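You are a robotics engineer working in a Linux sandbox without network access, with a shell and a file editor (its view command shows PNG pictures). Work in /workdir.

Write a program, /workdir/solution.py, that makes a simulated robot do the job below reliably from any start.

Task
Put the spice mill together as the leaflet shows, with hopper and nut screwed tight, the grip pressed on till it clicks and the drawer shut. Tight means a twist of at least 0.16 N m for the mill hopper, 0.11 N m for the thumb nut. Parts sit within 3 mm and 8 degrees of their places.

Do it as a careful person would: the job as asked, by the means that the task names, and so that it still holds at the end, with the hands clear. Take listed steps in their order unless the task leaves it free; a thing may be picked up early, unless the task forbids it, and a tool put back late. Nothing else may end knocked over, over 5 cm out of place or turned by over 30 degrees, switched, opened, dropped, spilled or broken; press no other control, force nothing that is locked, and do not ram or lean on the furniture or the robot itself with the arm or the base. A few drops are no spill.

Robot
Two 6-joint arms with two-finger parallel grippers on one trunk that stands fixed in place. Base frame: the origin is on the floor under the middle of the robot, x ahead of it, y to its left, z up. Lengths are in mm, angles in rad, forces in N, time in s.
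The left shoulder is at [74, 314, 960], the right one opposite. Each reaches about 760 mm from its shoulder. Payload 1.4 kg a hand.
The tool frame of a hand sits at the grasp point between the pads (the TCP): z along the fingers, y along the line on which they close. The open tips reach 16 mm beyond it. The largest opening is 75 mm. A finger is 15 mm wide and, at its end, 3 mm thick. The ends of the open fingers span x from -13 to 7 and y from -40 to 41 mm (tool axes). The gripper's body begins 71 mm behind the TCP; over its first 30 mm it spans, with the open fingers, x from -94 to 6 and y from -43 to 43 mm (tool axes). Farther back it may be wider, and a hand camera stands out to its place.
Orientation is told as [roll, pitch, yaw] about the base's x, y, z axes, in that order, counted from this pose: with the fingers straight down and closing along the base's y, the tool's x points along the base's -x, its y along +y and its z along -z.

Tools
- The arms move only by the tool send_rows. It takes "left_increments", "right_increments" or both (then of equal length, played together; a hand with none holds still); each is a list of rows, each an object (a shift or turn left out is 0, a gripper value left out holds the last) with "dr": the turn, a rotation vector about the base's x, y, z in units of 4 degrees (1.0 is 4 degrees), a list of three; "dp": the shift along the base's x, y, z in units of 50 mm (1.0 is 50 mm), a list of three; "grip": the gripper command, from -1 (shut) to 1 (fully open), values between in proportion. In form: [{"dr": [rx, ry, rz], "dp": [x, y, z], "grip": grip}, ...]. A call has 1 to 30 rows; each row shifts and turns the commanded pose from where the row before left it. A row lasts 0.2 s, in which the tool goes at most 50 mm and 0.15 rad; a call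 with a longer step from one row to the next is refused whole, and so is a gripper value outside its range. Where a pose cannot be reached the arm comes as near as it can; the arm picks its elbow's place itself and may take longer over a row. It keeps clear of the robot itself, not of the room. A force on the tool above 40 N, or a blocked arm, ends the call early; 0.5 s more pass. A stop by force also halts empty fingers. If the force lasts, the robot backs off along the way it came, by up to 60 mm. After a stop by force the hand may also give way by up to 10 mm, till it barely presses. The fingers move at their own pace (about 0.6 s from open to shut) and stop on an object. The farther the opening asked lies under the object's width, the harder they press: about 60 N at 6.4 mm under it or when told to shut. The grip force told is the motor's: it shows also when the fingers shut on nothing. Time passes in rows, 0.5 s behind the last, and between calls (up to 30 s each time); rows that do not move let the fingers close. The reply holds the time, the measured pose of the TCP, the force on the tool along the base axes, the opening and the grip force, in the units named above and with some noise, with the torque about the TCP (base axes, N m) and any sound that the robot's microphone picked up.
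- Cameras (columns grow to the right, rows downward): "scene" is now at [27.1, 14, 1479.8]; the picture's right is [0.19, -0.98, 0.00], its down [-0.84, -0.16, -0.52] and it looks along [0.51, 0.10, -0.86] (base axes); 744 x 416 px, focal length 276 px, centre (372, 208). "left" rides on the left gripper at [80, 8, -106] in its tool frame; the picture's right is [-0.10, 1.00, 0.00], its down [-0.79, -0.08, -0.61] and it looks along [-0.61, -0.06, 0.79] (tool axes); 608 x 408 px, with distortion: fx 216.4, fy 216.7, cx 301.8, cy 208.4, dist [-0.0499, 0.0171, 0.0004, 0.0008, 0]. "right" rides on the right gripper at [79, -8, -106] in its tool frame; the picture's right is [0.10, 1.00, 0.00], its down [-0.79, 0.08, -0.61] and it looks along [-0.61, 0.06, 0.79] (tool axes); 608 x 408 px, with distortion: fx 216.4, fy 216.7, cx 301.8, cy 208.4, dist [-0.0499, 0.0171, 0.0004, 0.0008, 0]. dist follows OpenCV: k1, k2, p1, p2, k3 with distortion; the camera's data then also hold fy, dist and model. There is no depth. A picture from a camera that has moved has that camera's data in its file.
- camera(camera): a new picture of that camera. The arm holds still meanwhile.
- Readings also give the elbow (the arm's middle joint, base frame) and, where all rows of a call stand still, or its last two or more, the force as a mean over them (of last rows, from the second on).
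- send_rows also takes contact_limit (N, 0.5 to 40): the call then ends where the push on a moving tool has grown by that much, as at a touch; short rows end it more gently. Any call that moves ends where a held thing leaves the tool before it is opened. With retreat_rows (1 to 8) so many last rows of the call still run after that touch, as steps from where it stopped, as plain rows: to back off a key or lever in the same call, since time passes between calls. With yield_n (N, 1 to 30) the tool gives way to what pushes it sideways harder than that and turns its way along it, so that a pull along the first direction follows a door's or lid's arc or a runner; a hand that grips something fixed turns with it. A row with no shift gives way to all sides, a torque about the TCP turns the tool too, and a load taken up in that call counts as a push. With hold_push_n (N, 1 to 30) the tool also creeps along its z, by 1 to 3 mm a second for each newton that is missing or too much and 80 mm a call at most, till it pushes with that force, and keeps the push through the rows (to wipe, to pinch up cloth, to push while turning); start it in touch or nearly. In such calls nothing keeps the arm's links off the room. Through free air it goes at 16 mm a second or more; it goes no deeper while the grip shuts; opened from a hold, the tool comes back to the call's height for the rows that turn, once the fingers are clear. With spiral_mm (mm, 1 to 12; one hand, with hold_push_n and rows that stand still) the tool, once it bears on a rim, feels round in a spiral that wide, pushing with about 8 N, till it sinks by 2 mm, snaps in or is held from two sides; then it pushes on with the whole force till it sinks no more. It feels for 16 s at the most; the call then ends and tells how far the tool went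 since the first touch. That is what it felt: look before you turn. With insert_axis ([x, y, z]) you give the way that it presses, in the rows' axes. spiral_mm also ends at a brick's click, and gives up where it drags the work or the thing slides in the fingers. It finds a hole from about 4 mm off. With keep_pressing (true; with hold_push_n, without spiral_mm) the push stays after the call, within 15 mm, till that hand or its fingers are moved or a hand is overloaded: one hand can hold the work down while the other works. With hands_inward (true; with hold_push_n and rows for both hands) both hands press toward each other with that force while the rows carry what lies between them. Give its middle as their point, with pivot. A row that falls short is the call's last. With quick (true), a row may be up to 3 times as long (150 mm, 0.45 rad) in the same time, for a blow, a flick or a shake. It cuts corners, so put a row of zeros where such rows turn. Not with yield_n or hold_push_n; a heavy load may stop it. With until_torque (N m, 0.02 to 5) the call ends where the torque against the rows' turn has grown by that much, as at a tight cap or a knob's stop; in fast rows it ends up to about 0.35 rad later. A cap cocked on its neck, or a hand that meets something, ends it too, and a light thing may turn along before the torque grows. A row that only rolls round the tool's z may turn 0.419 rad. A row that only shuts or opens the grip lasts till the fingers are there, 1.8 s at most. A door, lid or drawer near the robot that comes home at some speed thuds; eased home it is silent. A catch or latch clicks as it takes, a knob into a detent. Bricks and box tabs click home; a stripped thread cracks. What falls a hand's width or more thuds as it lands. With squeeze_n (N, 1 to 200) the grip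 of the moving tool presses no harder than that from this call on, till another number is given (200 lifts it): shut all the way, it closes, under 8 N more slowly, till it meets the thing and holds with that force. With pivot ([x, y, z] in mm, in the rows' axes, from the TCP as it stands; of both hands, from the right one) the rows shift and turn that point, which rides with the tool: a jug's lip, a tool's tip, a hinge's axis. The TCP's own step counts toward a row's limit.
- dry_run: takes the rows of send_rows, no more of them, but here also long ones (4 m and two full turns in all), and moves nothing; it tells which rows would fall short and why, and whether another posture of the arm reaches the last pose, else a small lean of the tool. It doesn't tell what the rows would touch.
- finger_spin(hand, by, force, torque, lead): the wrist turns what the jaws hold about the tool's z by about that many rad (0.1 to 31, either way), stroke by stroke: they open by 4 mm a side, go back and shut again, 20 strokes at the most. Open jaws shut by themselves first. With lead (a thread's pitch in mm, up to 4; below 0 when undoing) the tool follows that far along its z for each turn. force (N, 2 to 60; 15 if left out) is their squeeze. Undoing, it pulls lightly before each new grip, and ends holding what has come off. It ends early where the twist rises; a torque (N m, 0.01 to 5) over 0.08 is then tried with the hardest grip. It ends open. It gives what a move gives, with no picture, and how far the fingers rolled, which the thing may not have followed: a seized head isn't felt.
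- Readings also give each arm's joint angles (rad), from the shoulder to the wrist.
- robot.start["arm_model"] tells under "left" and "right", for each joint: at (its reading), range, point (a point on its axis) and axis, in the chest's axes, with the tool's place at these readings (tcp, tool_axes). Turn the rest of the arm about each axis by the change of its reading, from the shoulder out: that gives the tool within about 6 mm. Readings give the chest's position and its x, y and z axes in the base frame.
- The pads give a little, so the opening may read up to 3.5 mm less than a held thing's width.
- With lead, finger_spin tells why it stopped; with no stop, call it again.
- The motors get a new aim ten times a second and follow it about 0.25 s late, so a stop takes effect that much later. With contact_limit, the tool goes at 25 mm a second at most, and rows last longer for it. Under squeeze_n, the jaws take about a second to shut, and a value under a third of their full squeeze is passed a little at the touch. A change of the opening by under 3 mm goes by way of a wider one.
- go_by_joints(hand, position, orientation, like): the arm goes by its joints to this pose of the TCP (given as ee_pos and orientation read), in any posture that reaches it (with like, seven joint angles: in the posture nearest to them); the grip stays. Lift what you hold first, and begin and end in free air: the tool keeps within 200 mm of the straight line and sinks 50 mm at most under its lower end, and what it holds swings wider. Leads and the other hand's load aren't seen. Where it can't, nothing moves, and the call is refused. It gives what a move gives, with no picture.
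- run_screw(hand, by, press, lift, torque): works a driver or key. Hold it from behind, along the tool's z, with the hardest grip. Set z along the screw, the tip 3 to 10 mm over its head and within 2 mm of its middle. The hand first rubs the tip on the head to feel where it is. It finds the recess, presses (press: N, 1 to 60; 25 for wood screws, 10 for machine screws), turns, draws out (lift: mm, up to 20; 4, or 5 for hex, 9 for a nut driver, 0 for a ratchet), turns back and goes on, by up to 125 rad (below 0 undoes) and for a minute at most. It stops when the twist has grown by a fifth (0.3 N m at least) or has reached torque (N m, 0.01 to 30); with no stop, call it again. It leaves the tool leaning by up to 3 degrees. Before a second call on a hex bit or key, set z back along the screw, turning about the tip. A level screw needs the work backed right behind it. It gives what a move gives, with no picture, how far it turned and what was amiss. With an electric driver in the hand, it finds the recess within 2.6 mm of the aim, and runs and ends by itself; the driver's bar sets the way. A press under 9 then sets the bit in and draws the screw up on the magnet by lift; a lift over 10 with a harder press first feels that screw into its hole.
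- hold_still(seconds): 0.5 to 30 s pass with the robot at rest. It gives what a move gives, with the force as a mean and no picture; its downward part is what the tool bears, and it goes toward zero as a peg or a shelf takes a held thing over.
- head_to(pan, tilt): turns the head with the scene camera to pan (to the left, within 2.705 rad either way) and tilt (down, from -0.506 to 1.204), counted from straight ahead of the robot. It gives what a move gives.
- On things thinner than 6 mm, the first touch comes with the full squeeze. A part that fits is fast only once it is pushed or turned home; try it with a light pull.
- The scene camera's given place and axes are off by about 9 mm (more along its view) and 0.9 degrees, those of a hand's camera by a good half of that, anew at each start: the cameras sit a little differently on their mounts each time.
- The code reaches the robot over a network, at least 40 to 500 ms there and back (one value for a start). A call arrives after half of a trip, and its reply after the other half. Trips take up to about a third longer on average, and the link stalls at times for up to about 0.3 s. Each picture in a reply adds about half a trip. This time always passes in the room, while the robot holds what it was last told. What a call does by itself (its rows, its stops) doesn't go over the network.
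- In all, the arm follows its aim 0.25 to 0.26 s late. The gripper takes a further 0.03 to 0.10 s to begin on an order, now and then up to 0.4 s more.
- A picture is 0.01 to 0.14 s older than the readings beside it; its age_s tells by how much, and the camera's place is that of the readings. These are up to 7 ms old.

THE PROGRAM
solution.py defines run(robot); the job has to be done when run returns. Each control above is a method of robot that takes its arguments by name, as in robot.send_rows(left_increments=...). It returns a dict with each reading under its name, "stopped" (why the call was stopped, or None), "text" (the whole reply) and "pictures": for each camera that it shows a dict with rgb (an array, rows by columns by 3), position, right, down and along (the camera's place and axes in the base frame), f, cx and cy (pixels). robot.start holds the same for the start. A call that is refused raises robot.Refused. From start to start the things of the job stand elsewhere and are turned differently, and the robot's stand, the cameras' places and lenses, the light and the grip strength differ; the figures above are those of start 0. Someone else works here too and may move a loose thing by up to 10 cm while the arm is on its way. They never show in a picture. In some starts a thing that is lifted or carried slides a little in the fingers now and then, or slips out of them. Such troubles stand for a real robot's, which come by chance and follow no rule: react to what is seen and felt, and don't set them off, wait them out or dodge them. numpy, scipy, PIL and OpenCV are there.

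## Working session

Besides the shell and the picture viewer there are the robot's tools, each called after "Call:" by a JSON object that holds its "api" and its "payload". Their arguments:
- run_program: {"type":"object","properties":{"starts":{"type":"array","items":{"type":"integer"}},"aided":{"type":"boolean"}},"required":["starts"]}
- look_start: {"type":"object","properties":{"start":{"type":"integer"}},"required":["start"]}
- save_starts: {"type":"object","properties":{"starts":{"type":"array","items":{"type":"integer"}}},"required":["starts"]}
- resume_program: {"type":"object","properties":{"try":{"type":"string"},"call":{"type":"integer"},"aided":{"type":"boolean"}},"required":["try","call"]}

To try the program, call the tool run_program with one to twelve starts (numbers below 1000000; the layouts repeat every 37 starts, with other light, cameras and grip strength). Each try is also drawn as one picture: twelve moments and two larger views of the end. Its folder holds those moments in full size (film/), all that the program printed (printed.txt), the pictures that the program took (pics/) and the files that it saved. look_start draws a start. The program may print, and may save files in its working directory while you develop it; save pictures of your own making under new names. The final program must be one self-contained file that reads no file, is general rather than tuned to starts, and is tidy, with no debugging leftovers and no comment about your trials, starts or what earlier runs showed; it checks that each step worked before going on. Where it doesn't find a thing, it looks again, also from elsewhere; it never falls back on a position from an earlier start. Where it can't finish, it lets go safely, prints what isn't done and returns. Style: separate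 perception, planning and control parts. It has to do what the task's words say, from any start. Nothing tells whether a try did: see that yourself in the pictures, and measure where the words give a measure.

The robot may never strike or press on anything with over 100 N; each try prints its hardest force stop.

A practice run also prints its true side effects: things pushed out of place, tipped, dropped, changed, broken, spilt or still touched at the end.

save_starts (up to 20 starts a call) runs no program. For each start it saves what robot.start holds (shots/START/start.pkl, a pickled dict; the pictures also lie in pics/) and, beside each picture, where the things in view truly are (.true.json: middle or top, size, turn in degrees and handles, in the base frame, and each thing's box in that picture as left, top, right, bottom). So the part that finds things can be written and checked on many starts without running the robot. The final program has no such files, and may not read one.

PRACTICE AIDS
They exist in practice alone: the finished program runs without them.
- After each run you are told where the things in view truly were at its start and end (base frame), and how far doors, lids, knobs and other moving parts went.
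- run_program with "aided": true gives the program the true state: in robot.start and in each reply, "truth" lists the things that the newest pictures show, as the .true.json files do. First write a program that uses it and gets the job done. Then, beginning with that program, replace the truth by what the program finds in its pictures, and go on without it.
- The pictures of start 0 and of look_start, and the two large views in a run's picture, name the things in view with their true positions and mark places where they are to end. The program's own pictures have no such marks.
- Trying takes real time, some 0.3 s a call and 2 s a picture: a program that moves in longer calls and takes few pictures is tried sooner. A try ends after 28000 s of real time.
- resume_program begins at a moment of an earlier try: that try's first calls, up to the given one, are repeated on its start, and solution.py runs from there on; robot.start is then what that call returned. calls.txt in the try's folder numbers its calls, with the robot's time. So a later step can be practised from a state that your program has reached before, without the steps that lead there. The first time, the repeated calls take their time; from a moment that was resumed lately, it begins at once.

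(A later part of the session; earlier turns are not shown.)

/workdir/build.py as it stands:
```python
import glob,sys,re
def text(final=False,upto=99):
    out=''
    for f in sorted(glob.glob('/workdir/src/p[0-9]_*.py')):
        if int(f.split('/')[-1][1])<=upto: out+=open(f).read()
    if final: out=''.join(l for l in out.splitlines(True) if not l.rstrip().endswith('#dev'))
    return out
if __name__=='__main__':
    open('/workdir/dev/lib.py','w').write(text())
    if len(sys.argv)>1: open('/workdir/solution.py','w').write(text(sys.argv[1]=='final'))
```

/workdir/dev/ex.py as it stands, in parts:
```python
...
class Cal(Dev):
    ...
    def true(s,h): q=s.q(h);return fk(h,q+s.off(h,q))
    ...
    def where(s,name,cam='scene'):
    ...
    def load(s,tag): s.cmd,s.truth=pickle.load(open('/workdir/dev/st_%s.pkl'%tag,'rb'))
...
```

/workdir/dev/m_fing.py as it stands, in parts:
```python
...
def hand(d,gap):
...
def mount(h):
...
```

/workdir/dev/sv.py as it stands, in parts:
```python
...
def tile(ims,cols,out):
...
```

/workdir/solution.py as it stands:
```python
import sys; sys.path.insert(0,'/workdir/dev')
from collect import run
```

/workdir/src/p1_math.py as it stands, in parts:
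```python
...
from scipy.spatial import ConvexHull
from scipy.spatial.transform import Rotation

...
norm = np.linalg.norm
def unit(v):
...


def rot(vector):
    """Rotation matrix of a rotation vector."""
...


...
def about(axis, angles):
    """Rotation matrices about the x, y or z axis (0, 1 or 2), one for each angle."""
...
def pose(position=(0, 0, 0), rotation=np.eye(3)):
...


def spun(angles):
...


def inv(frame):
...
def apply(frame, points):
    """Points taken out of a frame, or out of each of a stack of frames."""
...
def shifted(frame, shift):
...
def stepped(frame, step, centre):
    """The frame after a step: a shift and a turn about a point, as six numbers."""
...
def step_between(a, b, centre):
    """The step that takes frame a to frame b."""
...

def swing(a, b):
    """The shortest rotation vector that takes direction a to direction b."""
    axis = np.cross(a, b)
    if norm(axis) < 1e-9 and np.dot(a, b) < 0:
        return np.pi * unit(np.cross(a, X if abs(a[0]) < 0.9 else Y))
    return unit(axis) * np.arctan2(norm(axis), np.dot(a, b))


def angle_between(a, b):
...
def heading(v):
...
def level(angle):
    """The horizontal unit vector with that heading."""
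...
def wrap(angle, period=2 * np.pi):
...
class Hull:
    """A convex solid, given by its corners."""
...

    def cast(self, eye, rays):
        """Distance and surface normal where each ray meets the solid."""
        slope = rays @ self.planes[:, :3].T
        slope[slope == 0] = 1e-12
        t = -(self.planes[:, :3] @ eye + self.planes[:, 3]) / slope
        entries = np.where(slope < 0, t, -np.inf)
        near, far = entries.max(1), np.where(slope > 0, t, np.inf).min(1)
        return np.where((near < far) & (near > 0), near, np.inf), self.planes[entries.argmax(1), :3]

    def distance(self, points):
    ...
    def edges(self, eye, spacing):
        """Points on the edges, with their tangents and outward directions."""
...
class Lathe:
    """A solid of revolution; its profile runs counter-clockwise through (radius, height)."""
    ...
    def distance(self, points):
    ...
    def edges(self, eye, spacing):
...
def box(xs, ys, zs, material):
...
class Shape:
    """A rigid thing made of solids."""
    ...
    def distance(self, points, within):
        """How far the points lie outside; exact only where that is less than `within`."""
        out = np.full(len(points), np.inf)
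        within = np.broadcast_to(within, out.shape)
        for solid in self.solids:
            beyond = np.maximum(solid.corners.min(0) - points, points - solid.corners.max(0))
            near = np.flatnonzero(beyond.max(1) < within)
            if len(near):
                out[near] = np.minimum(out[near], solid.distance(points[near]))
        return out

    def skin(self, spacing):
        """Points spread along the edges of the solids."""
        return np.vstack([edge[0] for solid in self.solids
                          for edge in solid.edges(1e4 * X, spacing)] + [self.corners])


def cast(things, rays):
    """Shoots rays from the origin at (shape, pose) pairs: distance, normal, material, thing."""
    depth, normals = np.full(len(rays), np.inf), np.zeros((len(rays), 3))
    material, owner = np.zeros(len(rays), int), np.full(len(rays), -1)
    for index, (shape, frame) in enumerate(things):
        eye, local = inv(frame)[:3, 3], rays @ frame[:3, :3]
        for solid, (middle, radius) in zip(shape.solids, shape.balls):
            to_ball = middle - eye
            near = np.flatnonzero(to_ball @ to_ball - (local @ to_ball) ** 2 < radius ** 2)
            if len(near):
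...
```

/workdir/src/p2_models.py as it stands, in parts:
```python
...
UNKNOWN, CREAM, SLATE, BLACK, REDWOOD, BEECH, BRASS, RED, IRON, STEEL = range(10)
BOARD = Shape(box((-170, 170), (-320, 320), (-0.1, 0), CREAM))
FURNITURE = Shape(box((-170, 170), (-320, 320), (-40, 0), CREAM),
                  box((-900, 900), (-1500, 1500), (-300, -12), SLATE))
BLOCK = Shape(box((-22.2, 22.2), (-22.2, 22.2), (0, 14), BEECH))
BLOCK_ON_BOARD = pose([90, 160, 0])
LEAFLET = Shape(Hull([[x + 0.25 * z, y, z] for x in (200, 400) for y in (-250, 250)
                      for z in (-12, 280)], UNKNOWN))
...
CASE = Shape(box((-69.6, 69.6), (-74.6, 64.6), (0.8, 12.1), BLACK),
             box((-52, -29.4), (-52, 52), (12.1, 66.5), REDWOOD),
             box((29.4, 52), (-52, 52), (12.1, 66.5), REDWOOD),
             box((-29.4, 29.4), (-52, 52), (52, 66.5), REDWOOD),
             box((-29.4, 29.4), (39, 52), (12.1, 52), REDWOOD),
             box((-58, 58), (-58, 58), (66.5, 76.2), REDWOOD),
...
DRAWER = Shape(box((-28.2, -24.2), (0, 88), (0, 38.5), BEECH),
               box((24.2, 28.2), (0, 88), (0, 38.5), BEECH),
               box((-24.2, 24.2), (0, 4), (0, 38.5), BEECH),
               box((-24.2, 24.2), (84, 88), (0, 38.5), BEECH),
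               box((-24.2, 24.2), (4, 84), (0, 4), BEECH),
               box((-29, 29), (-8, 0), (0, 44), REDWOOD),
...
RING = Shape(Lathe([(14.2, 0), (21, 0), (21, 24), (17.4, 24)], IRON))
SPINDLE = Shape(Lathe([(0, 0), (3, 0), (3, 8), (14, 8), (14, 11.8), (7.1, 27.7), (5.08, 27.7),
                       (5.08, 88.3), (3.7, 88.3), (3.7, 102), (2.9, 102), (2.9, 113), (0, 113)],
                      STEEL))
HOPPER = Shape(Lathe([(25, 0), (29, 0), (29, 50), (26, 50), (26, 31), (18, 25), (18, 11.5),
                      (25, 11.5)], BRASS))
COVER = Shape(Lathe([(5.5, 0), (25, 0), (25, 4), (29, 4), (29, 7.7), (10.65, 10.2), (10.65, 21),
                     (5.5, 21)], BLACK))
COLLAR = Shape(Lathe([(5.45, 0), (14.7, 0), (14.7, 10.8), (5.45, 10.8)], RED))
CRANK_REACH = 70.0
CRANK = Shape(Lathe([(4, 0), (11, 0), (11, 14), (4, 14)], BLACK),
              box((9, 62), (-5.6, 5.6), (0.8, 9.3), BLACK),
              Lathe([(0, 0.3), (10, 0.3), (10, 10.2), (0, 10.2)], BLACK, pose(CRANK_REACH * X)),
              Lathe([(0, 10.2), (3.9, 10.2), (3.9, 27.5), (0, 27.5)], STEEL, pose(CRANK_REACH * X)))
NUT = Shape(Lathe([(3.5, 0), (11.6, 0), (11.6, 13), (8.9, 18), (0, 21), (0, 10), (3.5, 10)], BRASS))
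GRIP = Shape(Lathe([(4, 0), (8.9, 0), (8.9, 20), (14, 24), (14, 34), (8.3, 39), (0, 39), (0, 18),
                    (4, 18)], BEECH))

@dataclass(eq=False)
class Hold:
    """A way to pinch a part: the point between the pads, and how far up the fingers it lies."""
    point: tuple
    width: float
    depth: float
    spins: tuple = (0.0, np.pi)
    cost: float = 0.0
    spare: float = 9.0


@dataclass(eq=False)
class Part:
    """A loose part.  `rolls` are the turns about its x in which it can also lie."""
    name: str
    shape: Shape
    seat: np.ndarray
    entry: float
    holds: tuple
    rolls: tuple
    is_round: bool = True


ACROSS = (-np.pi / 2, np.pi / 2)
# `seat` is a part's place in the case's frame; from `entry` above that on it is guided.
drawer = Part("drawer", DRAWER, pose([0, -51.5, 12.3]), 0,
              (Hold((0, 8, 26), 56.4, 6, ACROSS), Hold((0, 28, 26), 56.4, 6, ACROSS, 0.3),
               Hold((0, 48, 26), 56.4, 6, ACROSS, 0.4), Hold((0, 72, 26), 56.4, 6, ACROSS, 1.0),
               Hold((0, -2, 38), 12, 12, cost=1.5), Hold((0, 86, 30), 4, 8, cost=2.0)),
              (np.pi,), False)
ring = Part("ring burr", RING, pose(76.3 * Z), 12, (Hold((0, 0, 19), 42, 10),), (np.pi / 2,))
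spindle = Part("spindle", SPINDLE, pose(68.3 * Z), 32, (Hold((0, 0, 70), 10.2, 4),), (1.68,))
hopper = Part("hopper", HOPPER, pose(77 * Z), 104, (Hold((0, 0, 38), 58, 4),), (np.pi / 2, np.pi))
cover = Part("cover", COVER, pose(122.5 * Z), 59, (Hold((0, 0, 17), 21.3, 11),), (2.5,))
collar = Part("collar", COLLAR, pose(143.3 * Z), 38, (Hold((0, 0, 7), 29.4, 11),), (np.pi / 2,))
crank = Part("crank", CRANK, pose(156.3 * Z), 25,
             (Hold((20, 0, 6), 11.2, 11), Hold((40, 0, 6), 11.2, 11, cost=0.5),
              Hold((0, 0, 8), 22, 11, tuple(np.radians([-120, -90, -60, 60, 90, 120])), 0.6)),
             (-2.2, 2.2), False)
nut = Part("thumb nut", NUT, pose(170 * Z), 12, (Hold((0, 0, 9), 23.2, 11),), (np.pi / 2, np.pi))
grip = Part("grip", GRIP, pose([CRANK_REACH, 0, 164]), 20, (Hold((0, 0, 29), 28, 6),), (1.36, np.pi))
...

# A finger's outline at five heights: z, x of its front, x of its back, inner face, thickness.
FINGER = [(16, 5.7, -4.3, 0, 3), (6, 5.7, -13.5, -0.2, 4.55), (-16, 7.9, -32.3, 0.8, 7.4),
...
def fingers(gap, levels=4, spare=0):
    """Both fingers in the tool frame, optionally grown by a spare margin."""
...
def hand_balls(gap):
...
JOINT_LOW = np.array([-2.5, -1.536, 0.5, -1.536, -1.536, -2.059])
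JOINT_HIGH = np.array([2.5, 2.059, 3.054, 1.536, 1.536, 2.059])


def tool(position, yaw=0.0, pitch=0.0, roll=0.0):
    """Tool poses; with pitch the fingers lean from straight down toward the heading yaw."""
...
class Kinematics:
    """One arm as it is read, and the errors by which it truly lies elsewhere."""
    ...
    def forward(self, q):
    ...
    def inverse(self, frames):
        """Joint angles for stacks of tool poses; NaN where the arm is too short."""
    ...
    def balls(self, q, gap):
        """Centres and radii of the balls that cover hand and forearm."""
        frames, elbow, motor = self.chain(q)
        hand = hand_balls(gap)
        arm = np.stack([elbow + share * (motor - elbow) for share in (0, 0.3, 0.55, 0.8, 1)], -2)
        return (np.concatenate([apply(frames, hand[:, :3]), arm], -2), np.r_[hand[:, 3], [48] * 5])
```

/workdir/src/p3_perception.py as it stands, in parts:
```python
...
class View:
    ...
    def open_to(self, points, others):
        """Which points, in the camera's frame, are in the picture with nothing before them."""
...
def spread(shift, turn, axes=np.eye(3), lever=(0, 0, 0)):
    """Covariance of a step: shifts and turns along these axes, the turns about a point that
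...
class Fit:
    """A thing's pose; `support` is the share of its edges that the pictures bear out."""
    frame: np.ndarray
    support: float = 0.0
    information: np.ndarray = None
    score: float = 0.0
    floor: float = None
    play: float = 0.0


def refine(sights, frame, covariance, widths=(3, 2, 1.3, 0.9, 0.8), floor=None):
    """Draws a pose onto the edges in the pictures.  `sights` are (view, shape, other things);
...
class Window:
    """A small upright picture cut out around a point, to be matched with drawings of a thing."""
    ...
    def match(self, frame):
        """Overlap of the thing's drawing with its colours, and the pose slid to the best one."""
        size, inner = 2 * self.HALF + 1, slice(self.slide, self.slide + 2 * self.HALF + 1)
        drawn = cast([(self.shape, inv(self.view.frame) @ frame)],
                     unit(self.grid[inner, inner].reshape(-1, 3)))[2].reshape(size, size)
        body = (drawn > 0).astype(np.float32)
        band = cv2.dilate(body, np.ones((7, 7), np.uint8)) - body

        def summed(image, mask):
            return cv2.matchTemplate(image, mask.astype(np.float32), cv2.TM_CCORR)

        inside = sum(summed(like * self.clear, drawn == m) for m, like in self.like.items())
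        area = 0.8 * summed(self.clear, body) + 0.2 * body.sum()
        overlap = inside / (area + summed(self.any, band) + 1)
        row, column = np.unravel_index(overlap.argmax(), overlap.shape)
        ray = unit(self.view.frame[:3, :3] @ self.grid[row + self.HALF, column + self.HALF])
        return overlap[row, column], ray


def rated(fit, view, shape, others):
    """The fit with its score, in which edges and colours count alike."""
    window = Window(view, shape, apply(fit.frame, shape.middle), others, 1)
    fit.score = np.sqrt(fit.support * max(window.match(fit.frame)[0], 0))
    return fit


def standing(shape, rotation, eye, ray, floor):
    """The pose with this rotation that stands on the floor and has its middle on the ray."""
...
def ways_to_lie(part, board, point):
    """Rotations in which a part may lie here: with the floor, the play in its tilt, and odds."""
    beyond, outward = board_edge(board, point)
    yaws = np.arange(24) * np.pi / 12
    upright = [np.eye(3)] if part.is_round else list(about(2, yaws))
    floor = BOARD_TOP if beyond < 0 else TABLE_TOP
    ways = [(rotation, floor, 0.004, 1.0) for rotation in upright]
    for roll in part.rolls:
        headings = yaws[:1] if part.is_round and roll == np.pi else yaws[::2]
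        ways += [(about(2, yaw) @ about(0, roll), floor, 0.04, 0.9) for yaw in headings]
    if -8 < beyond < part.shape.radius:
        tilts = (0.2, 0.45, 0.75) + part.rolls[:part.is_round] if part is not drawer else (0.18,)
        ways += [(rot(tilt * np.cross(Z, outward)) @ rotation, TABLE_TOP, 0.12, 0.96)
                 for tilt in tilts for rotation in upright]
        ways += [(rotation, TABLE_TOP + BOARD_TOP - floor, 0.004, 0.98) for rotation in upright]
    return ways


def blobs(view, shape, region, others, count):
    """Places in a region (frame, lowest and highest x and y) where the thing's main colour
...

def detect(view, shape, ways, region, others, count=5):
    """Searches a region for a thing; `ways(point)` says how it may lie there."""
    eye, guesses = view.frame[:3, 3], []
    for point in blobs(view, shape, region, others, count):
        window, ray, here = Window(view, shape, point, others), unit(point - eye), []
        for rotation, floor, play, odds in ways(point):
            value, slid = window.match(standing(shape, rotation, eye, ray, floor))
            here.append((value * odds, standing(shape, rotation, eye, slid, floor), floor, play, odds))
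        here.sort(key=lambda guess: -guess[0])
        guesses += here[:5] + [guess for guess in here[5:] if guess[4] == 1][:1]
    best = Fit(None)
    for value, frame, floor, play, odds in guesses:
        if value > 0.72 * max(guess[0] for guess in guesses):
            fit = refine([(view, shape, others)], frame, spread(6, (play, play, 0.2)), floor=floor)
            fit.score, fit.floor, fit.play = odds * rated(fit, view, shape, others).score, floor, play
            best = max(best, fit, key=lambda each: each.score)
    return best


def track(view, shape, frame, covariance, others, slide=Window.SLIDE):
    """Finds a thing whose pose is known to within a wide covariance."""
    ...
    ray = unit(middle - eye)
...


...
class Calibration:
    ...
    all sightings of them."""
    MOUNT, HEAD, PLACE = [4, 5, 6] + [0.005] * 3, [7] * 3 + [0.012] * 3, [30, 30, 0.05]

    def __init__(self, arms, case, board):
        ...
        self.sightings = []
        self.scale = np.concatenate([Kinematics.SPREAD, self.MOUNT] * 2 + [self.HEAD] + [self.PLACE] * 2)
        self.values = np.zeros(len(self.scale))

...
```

```bash
cd /workdir; cp -r src /tmp/src_bak0; python3 - <<'E'
import re
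def sub(f,a,b,n=1):
    s=open(f).read(); assert s.count(a)>=1,(f,a); open(f,'w').write(s.replace(a,b,n))
f='src/p1_math.py'
sub(f,'''    def cast(self, eye, rays):
        """Distance and surface''','''    def placed(self, frame):
        return Hull(apply(frame, self.corners), self.material)

    def cast(self, eye, rays):
        """Distance and surface''')
sub(f,'''    def cast(self, eye, rays):
        eye, rays = apply(inv(self.place), eye), rays''','''    def placed(self, frame):
        return Lathe(self.profile, self.material, frame @ self.place)

    def cast(self, eye, rays):
        eye, rays = apply(inv(self.place), eye), rays''')
sub(f,'''        out = np.full(len(points), np.inf)
        within = np.broadcast_to(within, out.shape)
        for solid in self.solids:
            beyond = np.maximum(solid.corners.min(0) - points, points - solid.corners.max(0))
            near = np.flatnonzero(beyond.max(1) < within)
            if len(near):
                out[near] = np.minimum(out[near], solid.distance(points[near]))
        return out

    def skin(self, spacing):
        """Points spread along the edges of the solids."""
        return np.vstack([edge[0] for solid in self.solids
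                          for edge in solid.edges(1e4 * X, spacing)] + [self.corners])
''','''        out = np.full(len(points), np.inf)
        within = np.broadcast_to(within, out.shape)

        def close_to(corners, among):
            for axis in (2, 1, 0):
                values, margin = points[among, axis], within[among]
                among = among[(values > corners[:, axis].min() - margin)
                              & (values < corners[:, axis].max() + margin)]
            return among

        around = close_to(self.corners, np.arange(len(points)))
        for solid in self.solids if len(around) else ():
            near = close_to(solid.corners, around)
            out[near] = np.minimum(out[near], solid.distance(points[near]))
        return out

    @functools.cache
    def skin(self, spacing):
        """Points spread over the edges of the solids, about one to a cube of this size."""
        points = np.vstack([edge[0] for solid in self.solids
                            for edge in solid.edges(1e4 * X, spacing / 2)] + [self.corners])
        points = points[np.argsort(-norm(points - self.middle, axis=1))]
        return points[np.unique((points / spacing).round(), axis=0, return_index=True)[1]]
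''')
sub(f,'''def swing(a, b):''','''def between(a, b, count):
    """Evenly spaced poses that lead from a to b, the last being b."""
    step = step_between(a, b, a[:3, 3])
    return [stepped(a, step * (k + 1) / count, a[:3, 3]) for k in range(count)]


def aligned(frame, goal):
    """The frame moved onto the goal's origin and z axis with the least turn."""
    return pose(goal[:3, 3], rot(swing(frame[:3, 2], goal[:3, 2])) @ frame[:3, :3])


def revolved(frame, angles, centre):
    """The frame turned by each angle about the upright line through a point."""
    return pose(centre) @ spun(angles) @ shifted(frame, -centre)


def swing(a, b):''')
f='src/p2_models.py'
s=open(f).read()
a=s.index('@dataclass(eq=False)\nclass Hold');b=s.index("# A finger's outline")
s=s[:a]+'''@dataclass(eq=False)
class Hold:
    """A way to pinch a part: the point between the pads, and how far beyond the TCP it lies."""
    point: tuple
    width: float
    depth: float
    spins: tuple = (0.0,)
    cost: float = 0.0


@dataclass(eq=False)
class Thread:
    """A right-hand thread: its length, its lead, and the twist (N m) that it is tightened to."""
    length: float
    lead: float
    twist: float


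@dataclass(eq=False)
class Part:
    """A loose part.  `seat` is its place in the case's frame, and from `entry` above that on it
    is guided.  `rolls` are the turns about its x in which it can also lie."""
    name: str
    shape: Shape
    seat: np.ndarray
    entry: float
    holds: tuple
    rolls: tuple
    is_round: bool = True
    thread: Thread = None


ALONG, ACROSS = (0.0, np.pi), (np.pi / 2, -np.pi / 2)
SIDE, HEAD = np.pi / 2, np.pi
drawer = Part("drawer", DRAWER, pose([0, -51.5, 12.3]), 0,
              (Hold((0, 10, 26), 56.4, 6, ACROSS), Hold((0, 28, 26), 56.4, 6, ACROSS, 0.3),
               Hold((0, 48, 26), 56.4, 6, ACROSS, 0.4), Hold((0, 72, 26), 56.4, 6, ACROSS, 1.0),
               Hold((0, -2, 38), 12, 11, ALONG, 2.0), Hold((0, 86, 30), 4, 8, ALONG, 2.5)),
              (SIDE, -SIDE, HEAD), False)
ring = Part("ring burr", RING, pose(76.3 * Z), 12,
            (Hold((0, 0, 20), 42, 11), Hold((0, 0, 12), 42, 10, cost=0.8)), (SIDE, HEAD))
spindle = Part("spindle", SPINDLE, pose(68.3 * Z), 32,
               (Hold((0, 0, 70), 10.2, 4), Hold((0, 0, 50), 10.2, 10, cost=0.8)), (1.68,))
hopper = Part("hopper", HOPPER, pose(77 * Z), 104, (Hold((0, 0, 38), 58, 4),), (SIDE, HEAD),
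              thread=Thread(5, 2.5, 0.36))
cover = Part("cover", COVER, pose(122.5 * Z), 59,
             (Hold((0, 0, 18), 21.3, 11), Hold((0, 0, 6.5), 58, 11, cost=2.0)), (2.5,))
collar = Part("collar", COLLAR, pose(143.3 * Z), 38, (Hold((0, 0, 8), 29.4, 11),), (SIDE,))
crank = Part("crank", CRANK, pose(156.3 * Z), 25,
             (Hold((24, 0, 8), 11.2, 11, ALONG), Hold((42, 0, 8), 11.2, 11, ALONG, 0.4),
              Hold((0, 0, 9), 22, 11, tuple(np.radians([-120, -90, -60, 60, 90, 120])), 0.8)),
             (-2.2, 2.2), False)
nut = Part("thumb nut", NUT, pose(170 * Z), 12, (Hold((0, 0, 10), 23.2, 11),), (SIDE, HEAD),
           thread=Thread(6, 1.0, 0.24))
grip = Part("grip", GRIP, pose([CRANK_REACH, 0, 164]), 20, (Hold((0, 0, 29), 28, 7),), (1.36, HEAD))
PARTS = (drawer, ring, spindle, hopper, cover, collar, crank, nut, grip)

'''+s[b:]
s=s.replace('''        return (np.concatenate([apply(frames, hand[:, :3]), arm], -2), np.r_[hand[:, 3], [48] * 5])''','''        return np.concatenate([apply(frames, hand[:, :3]), arm], -2), np.r_[hand[:, 3], [48] * 5]''')
open(f,'w').write(s)
f='src/p3_perception.py'
s=open(f).read()
a=s.index('def detect(');b=s.index('def track(')
s=s[:a]+'''def rest_on_floor(view, shape, guess, others):
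    """Draws a guess at how a thing lies onto the picture, and scores it."""
    fit = refine([(view, shape, others)], guess.frame, spread(6, (guess.play, guess.play, 0.2)),
                 floor=guess.floor)
    fit.floor, fit.play, fit.odds = guess.floor, guess.play, guess.odds
    return rated(fit, view, shape, others)


def detect(view, shape, ways, region, others, count):
    """Searches a region for a thing; `ways(point)` says how it may lie there."""
    eye, guesses = view.frame[:3, 3], []
    for point in blobs(view, shape, region, others, count):
        window, ray, here = Window(view, shape, point, others), unit(point - eye), []
        for rotation, floor, play, odds in ways(point):
            value, slid = window.match(standing(shape, rotation, eye, ray, floor))
            here.append(Fit(standing(shape, rotation, eye, slid, floor), score=value * odds,
                            floor=floor, play=play, odds=odds))
        here.sort(key=lambda guess: -guess.score)
        guesses += here[:5] + [guess for guess in here[5:] if guess.odds == 1][:1]
    least = 0.72 * max((guess.score for guess in guesses), default=0)
    return [rest_on_floor(view, shape, guess, others) for guess in guesses if guess.score > least]


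def visibility(view, shape, frame, others):
    """The share of a thing that is open to view."""
    return view.open_to(apply(inv(view.frame) @ frame, shape.skin(shape.radius / 2)), others).mean()


def locate(views, shape, ways, region, others, count=4):
    """The pose of a thing that all these views bear out best."""
    found = [fit for view in views for fit in detect(view, shape, ways, region, others, count)]
    distinct = []
    for fit in sorted(found, key=lambda fit: -fit.score):
        if len(distinct) < 7 and not any(alike(shape, fit.frame, other.frame) for other in distinct):
            distinct.append(fit)
    return max((confirmed(views, shape, fit, others) for fit in distinct),
               key=lambda fit: fit.score, default=Fit(None))


def alike(shape, a, b):
    middles = apply(np.array([a, b]), shape.middle[None])[:, 0]
    spin = 0 if len(shape.solids) == 1 else angle_between(a[:3, 0], b[:3, 0])
    return norm(middles[0] - middles[1]) < 6 and max(angle_between(a[:3, 2], b[:3, 2]), spin) < 0.15


def confirmed(views, shape, guess, others):
    """The guess as the best-placed view has it, with the mean score of all that can see it."""
    middle = apply(guess.frame, shape.middle)
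    weights = np.array([visibility(view, shape, guess.frame, others) ** 2 * view.focal[0]
                        / norm(middle - view.frame[:3, 3]) for view in views])
    order = [index for index in np.argsort(-weights)[:3] if weights[index] > 0.1]
    if not order:
        return Fit(None)
    best = rest_on_floor(views[order[0]], shape, guess, others)
    scores = [best.score]
    for view in (views[index] for index in order[1:]):
        fit = refine([(view, shape, others)], best.frame, spread(2, 0.02), (2, 1.3, 0.9))
        scores.append(rated(fit, view, shape, others, best.odds).score)
    best.score = np.average(scores, weights=weights[order])
    return best


'''+s[b:]
s=s.replace('''    play: float = 0.0

''','''    play: float = 0.0
    odds: float = 1.0

''',1)
s=s.replace('''def rated(fit, view, shape, others):
    """The fit with its score, in which edges and colours count alike."""
    window = Window(view, shape, apply(fit.frame, shape.middle), others, 1)
    fit.score = np.sqrt(fit.support * max(window.match(fit.frame)[0], 0))
    return fit
''','''def overlap(view, shape, frame, others, slide=1):
    """How well the picture's colours bear out a thing at this pose."""
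    return max(Window(view, shape, apply(frame, shape.middle), others, slide).match(frame)[0], 0)


def rated(fit, view, shape, others):
    """The fit with its score, in which edges and colours count alike."""
    fit.score = fit.odds * np.sqrt(fit.support * overlap(view, shape, fit.frame, others))
    return fit
''')
s=s.replace('''        scores.append(rated(fit, view, shape, others, best.odds).score)''','''        scores.append(best.odds * rated(fit, view, shape, others).score)''')
s=s.replace('''        overlap = inside / (area + summed(self.any, band) + 1)
        row, column = np.unravel_index(overlap.argmax(), overlap.shape)''','''        shares = inside / (area + summed(self.any, band) + 1)
        row, column = np.unravel_index(shares.argmax(), shares.shape)''').replace("return overlap[row, column], ray","return shares[row, column], ray")
s=s.replace("part.is_round and roll == np.pi","part.is_round and roll == HEAD")
s=s.replace("    MOUNT, HEAD, PLACE = [4","    MOUNT, NECK, PLACE = [4").replace("[self.HEAD]","[self.NECK]")
open(f,'w').write(s)
E
cat > src/p4_planning.py <<'E'


# ======================================================================================
# Planning
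# ======================================================================================

HOVER = 45.0
TURN_STEP = np.pi / 12
TURNS = np.arange(-12, 12) * TURN_STEP
EASY_PITCH = 0.55
REGRASP_COST = 3.0
NO_LOAD = np.zeros((0, 3))
STAND = Shape(box((-300, 130), (-380, 380), (0, 1010), UNKNOWN),
              box((-300, 110), (-90, 90), (1010, 1600), UNKNOWN))
DRAWER_LANE = Shape(box((-60, 60), (-200, -52), (-20, 80), UNKNOWN))
# The drawer goes in with one corner first.  The middle of its rear end against the opening:
# how far in, how far aside and how far up it is, and the drawer's turn.
DRAWER_WAY = np.array([(-14, 4, -1, 0.17), (-1, 4, -1, 0.17), (1, -6, -1, 0.17), (4, -5, -1, 0.08),
                       (6, -4, -1, 0), (12, -2, -1, 0), (25, 0, 0, 0), (50, 0, 0, 0)])
KNOB_TIP = np.array([0, -29, 22.6])


class World:
    """Where the things are: loose parts as fits, mounted ones as poses in the case's frame."""

    def __init__(self):
        self.board = self.table = self.case = None
        self.loose, self.mounted = {}, {}
        self.crank_turn = 0.0

    def things(self, *without, case=None):
        """Shapes and poses of all things but these; `case` moves the mill elsewhere."""
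        case = self.case if case is None else case
        fixed = [] if self.board is None else [(LEAFLET, self.board),
                                               (BLOCK, self.board @ BLOCK_ON_BOARD)]
        fixed += [] if case is None or CASE in without else [(CASE, case)]
        placed = {part: fit.frame for part, fit in self.loose.items()}
        placed.update({part: case @ seat for part, seat in self.mounted.items()})
        return fixed + [(part.shape, frame) for part, frame in placed.items() if part not in without]

    def mill(self):
        """The case with the parts that are fast in it as one shape, and what it is made of."""
        parts = [part for part in (drawer, ring, hopper) if part in self.mounted]
        return Shape(*CASE.solids, *(solid.placed(self.mounted[part]) for part in parts
                                     for solid in part.shape.solids)), [CASE] + parts

    def seat(self, part):
        return spun(self.crank_turn) @ part.seat if part in (crank, grip) else part.seat

    def in_lane(self, shape, frames):
        points = apply(inv(self.case) @ frames, shape.skin(15))
        return (DRAWER_LANE.distance(points.reshape(-1, 3), 1) < 0).reshape(points.shape[:-1]).any(-1)


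class Space:
    """The room that an arm has among the things and the balls that cover the other arm."""
    MARGIN = 22.0

    def __init__(self, kin, board, things, other_arm):
        self.kin, self.board, self.things, self.other_arm = kin, board, things, other_arm

    def clearances(self, q, gap, load=NO_LOAD):
        """For a stack of postures: how far arm and load are from the table, and from all else.
        Balls far from the fingertips count as larger, as their place is less sure."""
        centres, radii = self.kin.balls(q, gap)
        tips = self.kin.forward(q)
        radii = radii + 0.035 * np.clip(norm(centres[0] - tips[0, :3, 3], axis=1) - 40, 0, 200)
        centres = np.concatenate([apply(tips, load), centres], 1)
        radii = np.r_[np.zeros(len(load)), radii]
        points, sizes = centres.reshape(-1, 3), np.tile(radii, len(q))

        def from_thing(shape, frame):
            gaps = shape.distance(apply(inv(frame), points), sizes + self.MARGIN) - sizes
            return gaps.reshape(len(q), -1)

        free = from_thing(STAND, np.eye(4))[:, :-5].min(1)
        for thing in self.things:
            free = np.minimum(free, from_thing(*thing).min(1))
        others, other_radii = self.other_arm
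        near = norm(tips[:, None, :3, 3] - others, axis=2).min(1) < 380
        if near.any():
            gaps = cdist(centres[near].reshape(-1, 3), others) - other_radii - 8
            free[near] = np.minimum(free[near], (gaps.min(1).reshape(-1, len(radii)) - radii).min(1))
        floor = np.full(len(q), np.inf) if self.board is None else from_thing(FURNITURE, self.board).min(1)
        return floor, np.minimum(free, self.MARGIN)

    def costs(self, frames, gap):
        """How awkward each tool pose is; infinite where it can't be taken."""
        q = self.kin.inverse(frames.reshape(-1, 4, 4))
        slack, costs = self.kin.slack(q), np.full(len(q), np.inf)
        reached = np.flatnonzero(slack > 0.04)
        for batch in np.array_split(reached, len(reached) // 400 + 1) if len(reached) else ():
            floor, free = self.clearances(q[batch], gap)
            awkward = 3 * np.exp(-abs(free) / 3) + 2 * np.exp(-slack[batch] / 0.1) + 0.1 * q[batch, 5] ** 2
            costs[batch] = np.where((floor > -0.5) & (free > 1), awkward, np.inf)
        return costs.reshape(frames.shape[:-2])

    def route(self, start, goal, gap, load=NO_LOAD):
        """Postures that lead to the goal by straight moves of the joints, or None."""
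        ends = np.array([start, goal])
        at_ends = np.minimum(*self.clearances(ends, gap, load))
        shares = np.linspace(0, 1, 25)[1:, None]

        def passable(a, b):
            q = (a[:, None] + shares * (b - a)[:, None]).reshape(-1, 6)
            needed = (at_ends - 1.5 + 30 * norm(q[:, None] - ends, axis=2)).min(1)
            free = np.minimum(*self.clearances(q, gap, load))
            return (free >= np.minimum(needed, self.MARGIN - 1)).reshape(-1, len(shares)).all(1)

        def length(a, b):
            return norm((a - b) * JOINT_LEVERS, axis=-1)

        if passable(ends[:1], ends[1:])[0]:
            return [goal]
        chance = np.random.default_rng(0)
        stops = start + chance.random((1500, 1)) * (goal - start)
        stops += chance.random((1500, 1)) * chance.normal(0, (0.3, 0.6, 0.6, 0.6, 0.4, 0.4), (1500, 6))
        stops = stops[self.kin.slack(stops) > 0.04]
        stops = stops[np.minimum(*self.clearances(stops, gap, load)) >= self.MARGIN - 1]
        stops = stops[np.argsort(length(start, stops) + length(stops, goal))]
        firsts, lasts = [], []
        for batch in np.array_split(stops, len(stops) // 16 + 1)[:30] if len(stops) else ():
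            there, onward = passable(ends[:1], batch), passable(batch, ends[1:])
            if (there & onward).any():
                return [batch[there & onward][0], goal]
            firsts, lasts = firsts + list(batch[there]), lasts + list(batch[onward])
        pairs = sorted(itertools.product(firsts, lasts),
                       key=lambda pair: length(start, pair[0]) + length(*pair) + length(pair[1], goal))
        for first, last in pairs[:150]:
            if passable(first[None], last[None])[0]:
                return [first, last, goal]
        return None

    def free_turn(self, frame, centre, gap):
        """The lowest and highest angle by which the tool can revolve about an upright line."""
        angles = np.radians(np.arange(4, 200, 4))
        return [sign * np.r_[0, angles][np.argmin(np.r_[np.isfinite(
            self.costs(revolved(frame, sign * angles, centre), gap)), False])] for sign in (-1, 1)]


def viewpoints(space, point, ranges):
    """Tool poses from which the hand's camera sees a point, with range, bearing and elevation."""
    options = np.array(list(itertools.product(ranges, np.arange(-1.2, 1.3, 0.3), (0.6, 0.85, 1.1),
                                              (-0.3, 0, 0.3), (-0.2, 0, 0.2))))
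    reach, bearing, elevation, aside, roll = options.T
    yaw = bearing + heading(point - space.kin.base)
    eyes = point + reach[:, None] * np.c_[-np.cos(yaw) * np.cos(elevation),
                                          -np.sin(yaw) * np.cos(elevation), np.sin(elevation)]
    frames = tool(eyes, yaw + aside, np.pi / 2 - elevation - 0.25, roll) @ pose(-space.kin.mount[:3, 3])
    easy = space.costs(frames, 75) < 0.9
    return frames[easy], options[easy]


def lookout(space, point, reach, bearing):
    """The viewpoint nearest to this range and bearing, and how far off that it is."""
    frames, options = viewpoints(space, point, (reach, reach + 50, reach + 100))
    offness = norm((options - [reach, bearing, 1.0, 0, 0]) / [150, 1, 0.5, 0.6, 0.4], axis=1)
    for index in np.argsort(offness):
        eye = apply(frames[index], space.kin.mount[:3, 3])
        line = eye + np.linspace(0, 0.75, 30)[:, None] * (point - eye)
        if all(shape.distance(apply(inv(frame), line), 20).min() > 15
               for shape, frame in space.things if shape in (CASE, LEAFLET)):
            return offness[index], frames[index]
    return np.inf, None


def calibration_views(space, point, count):
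    """Viewpoints that together tell most about the errors of the arm's joints."""
    frames, options = viewpoints(space, point, (230, 290, 350))
    q, slopes = space.kin.inverse(frames), []
    for nudge in np.diag(Kinematics.SPREAD[:7]):
        offsets = nudge[:6] + nudge[6] * np.sin(q[:, 1:2]) * np.eye(6)[1]
        motion = space.kin.forward(q + offsets) @ np.linalg.inv(frames)
        slopes.append(np.c_[apply(motion, point[None])[:, 0] - point,
                            Rotation.from_matrix(motion[:, :3, :3]).as_rotvec() / 0.005])
    slopes += [np.tile(row, (len(q), 1)) for row in np.diag([10, 10, 0, 0, 0, 4])[[0, 1, 5]]]
    slopes = np.stack(slopes, -1)
    gains = slopes.swapaxes(1, 2) @ slopes
    chosen = [norm((options - [290, 0, 0.85, 0, 0]) / [200, 1, 1, 1, 1], axis=1).argmin()]
    while len(chosen) < count:
        chosen.append(np.linalg.slogdet(np.eye(10) + gains[chosen].sum(0) + gains)[1].argmax())
    return frames[chosen[:1] + sorted(chosen[1:], key=lambda index: q[index, 5])]


@dataclass(eq=False)
class Grasp:
    """The tool's pose in a part's frame, and how far the fingers open for it."""
    hold: Hold
    pitch: float
    gap: float
    frame: np.ndarray


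@dataclass
class Move:
    """One arm takes a part from one pose to another; `mounts` if that is its way into the mill."""
    arm: str
    grasp: Grasp
    start: np.ndarray
    end: np.ndarray
    mounts: bool
    cost: float


def grasps_of(part, spare):
    found = []
    for hold in part.holds:
        gap = min(75.0, hold.width + 2 * spare)
        balls = hand_balls(gap)
        for spin, pitch in itertools.product(hold.spins, TURNS):
            frame = tool(hold.point, spin, pitch) @ pose(-hold.depth * Z)
            if (part.shape.distance(apply(frame, balls[:, :3]), 60) > balls[:, 3]).all():
                found.append(Grasp(hold, pitch, gap, frame))
    return found


def variants(part, frames):
    """All poses that are the same for this part, along a new last axis of the stack."""
    return frames[..., None, :, :] @ spun(TURNS if part.is_round else np.zeros(1))


def pick_costs(space, grasps, frames, lifts, slant):
    """For each grasp and each pose of a lying part: how awkward it is to take or leave it so."""
    costs = np.full((len(grasps),) + frames.shape[:-2], np.inf)
    for row, grasp in zip(costs, grasps):
        tools = frames @ grasp.frame
        pitch = np.arctan2(-tools[..., 2, 0], -tools[..., 2, 2])
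        usable = (pitch > -0.75) & (pitch < 1.1) & (abs(tools[..., 2, 1]) < slant)
        for lift in lifts:
            cost = space.costs(shifted(tools[usable], lift * Z), grasp.gap)
            row[usable] = cost if lift == lifts[0] else np.maximum(row[usable], cost)
            usable &= np.isfinite(row)
        row += 0.7 * abs(pitch - EASY_PITCH) + 1.5 * abs(tools[..., 2, 1]) + grasp.hold.cost
    return costs


def run_lengths(free):
    """For each entry on a circle of turns: how many free ones lie in a row with it."""
    rolled = [[np.roll(free, way * k, -1) for k in range(free.shape[-1])] for way in (-1, 1)]
    return np.maximum(np.cumprod(rolled, 1).sum((0, 1)) - 1, 0)


def drawer_way(case, side):
    depth, aside, up, turn = DRAWER_WAY.T
    rear = pose(np.c_[-side * aside, depth - 52, drawer.seat[2, 3] + up], about(2, side * turn))
    return case @ rear @ pose(-DRAWER.high[1] * Y)


def drawer_side(case, kin):
    """The drawer is first turned toward the line from the shoulder."""
    return np.sign(wrap(heading(case[:3, 3] - kin.base) - heading(case[:3, 1]), np.pi) + 1e-6)


def mount_costs(space, world, part, grasps):
    """For each grasp: how awkward it is to mount the part with it, and the part's pose for that."""
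    if part is drawer:
        way = drawer_way(world.case, drawer_side(world.case, space.kin))
        ends, ways = way[:1], np.array([[shifted(way[0], HOVER * Z), way[0], way[4], way[-1]]])
    else:
        seat = world.case @ world.seat(part)
        ends = seat @ spun(TURNS)
        ways = shifted(ends[:, None], np.array([0, part.entry / 2, part.entry + 30])[:, None] * Z)
    costs = np.array([space.costs(ways @ grasp.frame, grasp.gap).max(1) if abs(grasp.pitch) < 1.4
                      else np.full(len(ways), np.inf) for grasp in grasps])
    if part.thread or part is crank:
        room = run_lengths(np.isfinite(costs))
        costs += np.where(room > 5, 16 / np.maximum(room, 1), np.inf)
    if part is crank:
        costs[:, TURNS != 0] = np.inf
    costs += np.array([[1.2 * abs(grasp.pitch - EASY_PITCH) + grasp.hold.cost] for grasp in grasps])
    return costs.min(1), ends[costs.argmin(1)]


def rest_poses(world, part, rolls, avoid=()):
    """Poses on free spots of the board in which a part can be put down."""
    spots = apply(world.board, np.mgrid[-135:140:45, -280:290:40, 0:1].reshape(3, -1).T)
    rotations = np.concatenate([about(2, np.zeros(1) if part.is_round and roll == 0 else TURNS)
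                                @ about(0, roll) for roll in rolls])
    shape = part.shape
    offsets = -(rotations @ shape.middle) * [1, 1, 0]
    offsets[:, 2] = -(rotations[:, 2] @ shape.corners.T).min(1)
    frames = pose(spots[:, None] + offsets, rotations).reshape(-1, 4, 4)
    points = apply(frames, shape.skin(15))
    free = (abs(apply(inv(world.board), points)[..., :2]) < BOARD.high[:2] - 12).all((1, 2))
    for other, frame in world.things(part) + list(avoid):
        gaps = other.distance(apply(inv(frame), points[free].reshape(-1, 3)), 30)
        free[free] = gaps.reshape(-1, points.shape[1]).min(1) > 24
    if part is not drawer and drawer not in world.mounted:
        free &= ~world.in_lane(shape, frames)
    frames = frames[free]
    return frames[np.random.default_rng(0).permutation(len(frames))[:500]]


def canonical(part, frame):
    """A round part's pose, spun so that its x is level."""
    return frame @ spun(np.arctan2(-frame[2, 0], frame[2, 1])) if part.is_round else frame


def plan_move(spaces, world, part, lift, mount_spaces=None, avoid=(), spare=9.0):
    """The first move on the easiest way to mount a part, putting it down in between if need be.
    Without `mount_spaces` the part is only to be set aside, clear of `avoid`."""
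    grasps = grasps_of(part, spare)
    starts = variants(part, canonical(part, world.loose[part].frame))
    picks = {arm: pick_costs(space, grasps, starts, (0, 15, lift), 0.75) for arm, space in spaces.items()}
    goals = {arm: mount_costs(space, world, part, grasps) for arm, space in (mount_spaces or {}).items()}

    def best(onward, mounts):
        moves = []
        for arm, (costs, ends) in onward.items():
            totals = picks[arm].min(1) + costs
            index = totals.argmin()
            moves.append(Move(arm, grasps[index], starts[picks[arm][index].argmin()], ends[index],
                              mounts, totals[index]))
        return moves

    moves = best(goals, True)
    if min((move.cost for move in moves), default=np.inf) > REGRASP_COST + 2.5:
        rolls = [] if part is spindle else [0]
        tilt = angle_between(starts[0, :3, 2], Z)
        rolls += [part.rolls[0]] * int(tilt > 1) + [SIDE + 0.2] * int(tilt > 2.2)
        rests = variants(part, rest_poses(world, part, rolls, avoid)) if rolls else []
        if len(rests):
            moves += best(via_rests(spaces, grasps, rests, goals, starts[0]), False)
    move = min(moves, key=lambda move: move.cost, default=None)
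    return move if move and np.isfinite(move.cost) else None


def via_rests(spaces, grasps, rests, goals, start):
    """For each arm and grasp: the cost of going on by way of a rest, and the part's pose there."""
    tables = {arm: pick_costs(space, grasps, rests, (0, HOVER), 0.1) for arm, space in spaces.items()}
    least = {arm: table.min(2) for arm, table in tables.items()}
    toll = REGRASP_COST + norm(rests[:, 0, :3, 3] - start[:3, 3], axis=1) / 600
    to_go = {arm: goals[arm][0] if arm in goals else np.full(len(grasps), np.inf) for arm in spaces}
    onward = toll if goals else toll + np.abs(rests[:, 0, 2, 2] - 1)
    for _ in range(3 if goals else 0):
        onward = toll + np.min([(least[arm] + to_go[arm][:, None]).min(0) for arm in spaces], axis=0)
        to_go = {arm: np.minimum(to_go[arm], (least[arm] + onward).min(1)) for arm in spaces}
    found = {}
    for arm, table in tables.items():
        totals = (table + onward[:, None]).reshape(len(grasps), -1)
        found[arm] = totals.min(1), rests.reshape(-1, 4, 4)[totals.argmin(1)]
    return found


def plan_push(space, start, end):
    """Poses of the shut fingers that push the drawer's knob from one pose of it to another."""
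    inward, best = end[:3, 1], (np.inf, None, None)
    tips = fingers(0, 2).skin(1.5) - [0.7, 0, 12]
    for turn, pitch in itertools.product(TURNS, np.arange(-0.3, 0.9, 0.2)):
        rotation = tool(np.zeros(3), heading(inward) + turn, pitch)[:3, :3]
        points = tips @ rotation.T
        ahead = points @ inward
        stand_off = ahead[norm(points - ahead[:, None] * inward, axis=1) < 7].max()
        first, last = (pose(apply(frame, KNOB_TIP) - stand_off * inward - rotation @ [0.7, 0, 12], rotation)
                       for frame in (start, end))
        first = shifted(first, -14 * inward)
        cost = space.costs(np.array([shifted(first, HOVER * Z), first, shifted(last, -5 * inward)]), 0).max()
        cost += 0.5 * abs(turn) + abs(pitch - 0.7) + 0.1 * space.costs(shifted(last, -2 * inward), 0)
        best = min(best, (cost, first, last), key=lambda option: option[0])
    return best


def plan_steadying(spaces, crank_frame):
    """Which arm turns the nut, and the tool pose with which the other one straddles the end of
    the crank meanwhile.  Also gives the number of turn steps that this leaves to the first."""
    best = (0, None, None, None)
    seat = crank_frame @ inv(crank.seat) @ nut.seat @ spun(TURNS)
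    turning = np.array([seat @ grasp.frame for grasp in grasps_of(nut, 6) if 0.5 < grasp.pitch < 0.8])
    for (name, space), (helper, helper_space) in itertools.permutations(spaces.items()):
        for turn, pitch in itertools.product(TURNS[9:16], (0.6, 0.9, 1.2)):
            frame = crank_frame @ tool([CRANK_REACH, 0, 5], np.pi + turn, pitch) @ pose(-6 * Z)
            cost = helper_space.costs(np.array([frame, frame @ pose(-HOVER * Z)]), 36).max()
            if np.isfinite(cost):
                balls = helper_space.kin.balls(helper_space.kin.inverse(frame), 24)
                beside = Space(space.kin, space.board, space.things, balls)
                room = run_lengths(np.isfinite(beside.costs(turning, 36))).max()
                best = max(best, (room - cost - abs(turn), name, frame, beside), key=lambda option: option[0])
    return best
E
python3 - <<'E'
def sub(f,a,b,n=1):
    s=open(f).read(); assert s.count(a)>=1,(f,a); open(f,'w').write(s.replace(a,b,n))
sub('/workdir/src/p1_math.py','from scipy.spatial.transform','from scipy.spatial.distance import cdist\nfrom scipy.spatial.transform')
sub('/workdir/src/p2_models.py','JOINT_HIGH = np.array([2.5, 2.059, 3.054, 1.536, 1.536, 2.059])\n','JOINT_HIGH = np.array([2.5, 2.059, 3.054, 1.536, 1.536, 2.059])\nJOINT_LEVERS = np.array([450, 450, 350, 240, 170, 100])\n')
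E
python3 build.py; cat tab2.py; ls shots | head -50 | tr '\n' ' '; ls shots/3 shots/3/pics; python3 -c "
import json;d=json.load(open('/workdir/shots/3/pics/000_scene.true.json'));print(json.dumps(d)[:1500])"
```

```text
import json,glob,pickle
import numpy as np
for s in range(37):
    T={}
    for c in ['scene','left','right']:
        d=json.load(open(f'shots/{s}/pics/000_{c}.true.json'))
        for t in d['things']: T[t['name']]=t
    o='%2d '%s
    for n,k in [('pastry board','B'),('spice mill case','case'),('burr spindle','sp'),('spice drawer','dr'),('ring burr','rb'),('mill hopper','ho'),('hopper cover','cv'),('thrust collar','co'),('mill crank','cr'),('thumb nut','nu'),('crank grip','gr')]:
        t=T.get(n)
        if t is None: o+=' %s:-'%k; continue
        o+=' %s:%d,%d'%(k,t['centre'][0],t['centre'][1])
        if k in('B','case','dr'): o+='/%d'%t['yaw']
        if t['tilt']: o+='!T%d'%t['tilt']
        elif t['foot_top_z'][0]<745 and k!='B': o+='!L'
    print(o, [n for n in T if n not in ('pastry board','spice mill case','burr spindle','spice drawer','ring burr','mill hopper','hopper cover','thrust collar','mill crank','thumb nut','crank grip','mill leaflet')] or '')
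0 1 10 11 12 13 14 15 16 17 18 19 2 20 21 22 23 24 25 26 27 28 29 3 30 31 32 33 34 35 36 4 5 6 7 8 9 shots/3:
pics
start.pkl

shots/3/pics:
000_left.json
000_left.png
000_left.true.json
000_right.json
000_right.png
000_right.true.json
000_scene.json
000_scene.png
000_scene.true.json
{"time_s": 0.0, "things": [{"name": "spice mill case", "centre": [399.0, 102.0, 796.0], "size": [140.0, 140.0, 88.0], "yaw": -90.0, "tilt": 0, "foot_top_z": [752.0, 840.0], "box": [334, 151, 398, 226]}, {"name": "spice drawer", "centre": [300.0, -2.0, 774.0], "size": [58.0, 117.0, 44.0], "yaw": -133.0, "tilt": 0, "foot_top_z": [752.0, 796.0], "box": [383, 213, 434, 261]}, {"name": "ring burr", "centre": [249.0, 407.0, 764.0], "size": [42.0, 42.0, 24.0], "yaw": 163.0, "tilt": 0, "foot_top_z": [752.0, 776.0], "box": [212, 211, 235, 232]}, {"name": "burr spindle", "centre": [444.0, 262.0, 814.0], "size": [28.0, 28.0, 113.0], "yaw": -90.0, "tilt": 0, "foot_top_z": [758.0, 871.0], "box": [303, 135, 317, 168]}, {"name": "hopper cover", "centre": [421.0, 350.0, 762.0], "size": [58.0, 58.0, 21.0], "yaw": 121.0, "tilt": 0, "foot_top_z": [752.0, 773.0], "box": [264, 156, 287, 176]}, {"name": "thrust collar", "centre": [245.0, 223.0, 757.0], "size": [30.0, 29.0, 11.0], "yaw": 159.0, "tilt": 0, "foot_top_z": [752.0, 763.0], "box": [294, 235, 308, 249]}, {"name": "mill crank", "centre": [429.0, -68.0, 766.0], "size": [91.0, 22.0, 28.0], "yaw": 27.0, "tilt": 0, "foot_top_z": [752.0, 780.0]}, {"name": "mill hopper", "centre": [294.0, 352.0, 777.0], "size": [58.0, 58.0, 50.0], "yaw": 48.0, "tilt": 0, "foot_top_z": [752.0, 802.0], "box": [236, 190, 269, 222]}, {"name": "thumb nut", "centre": [390.0, -218.0, 762.0], "size": [24.0, 23.0, 21.0], "yaw": -57.0, "tilt": 0, "foot_top_z": [752.0, 773
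```

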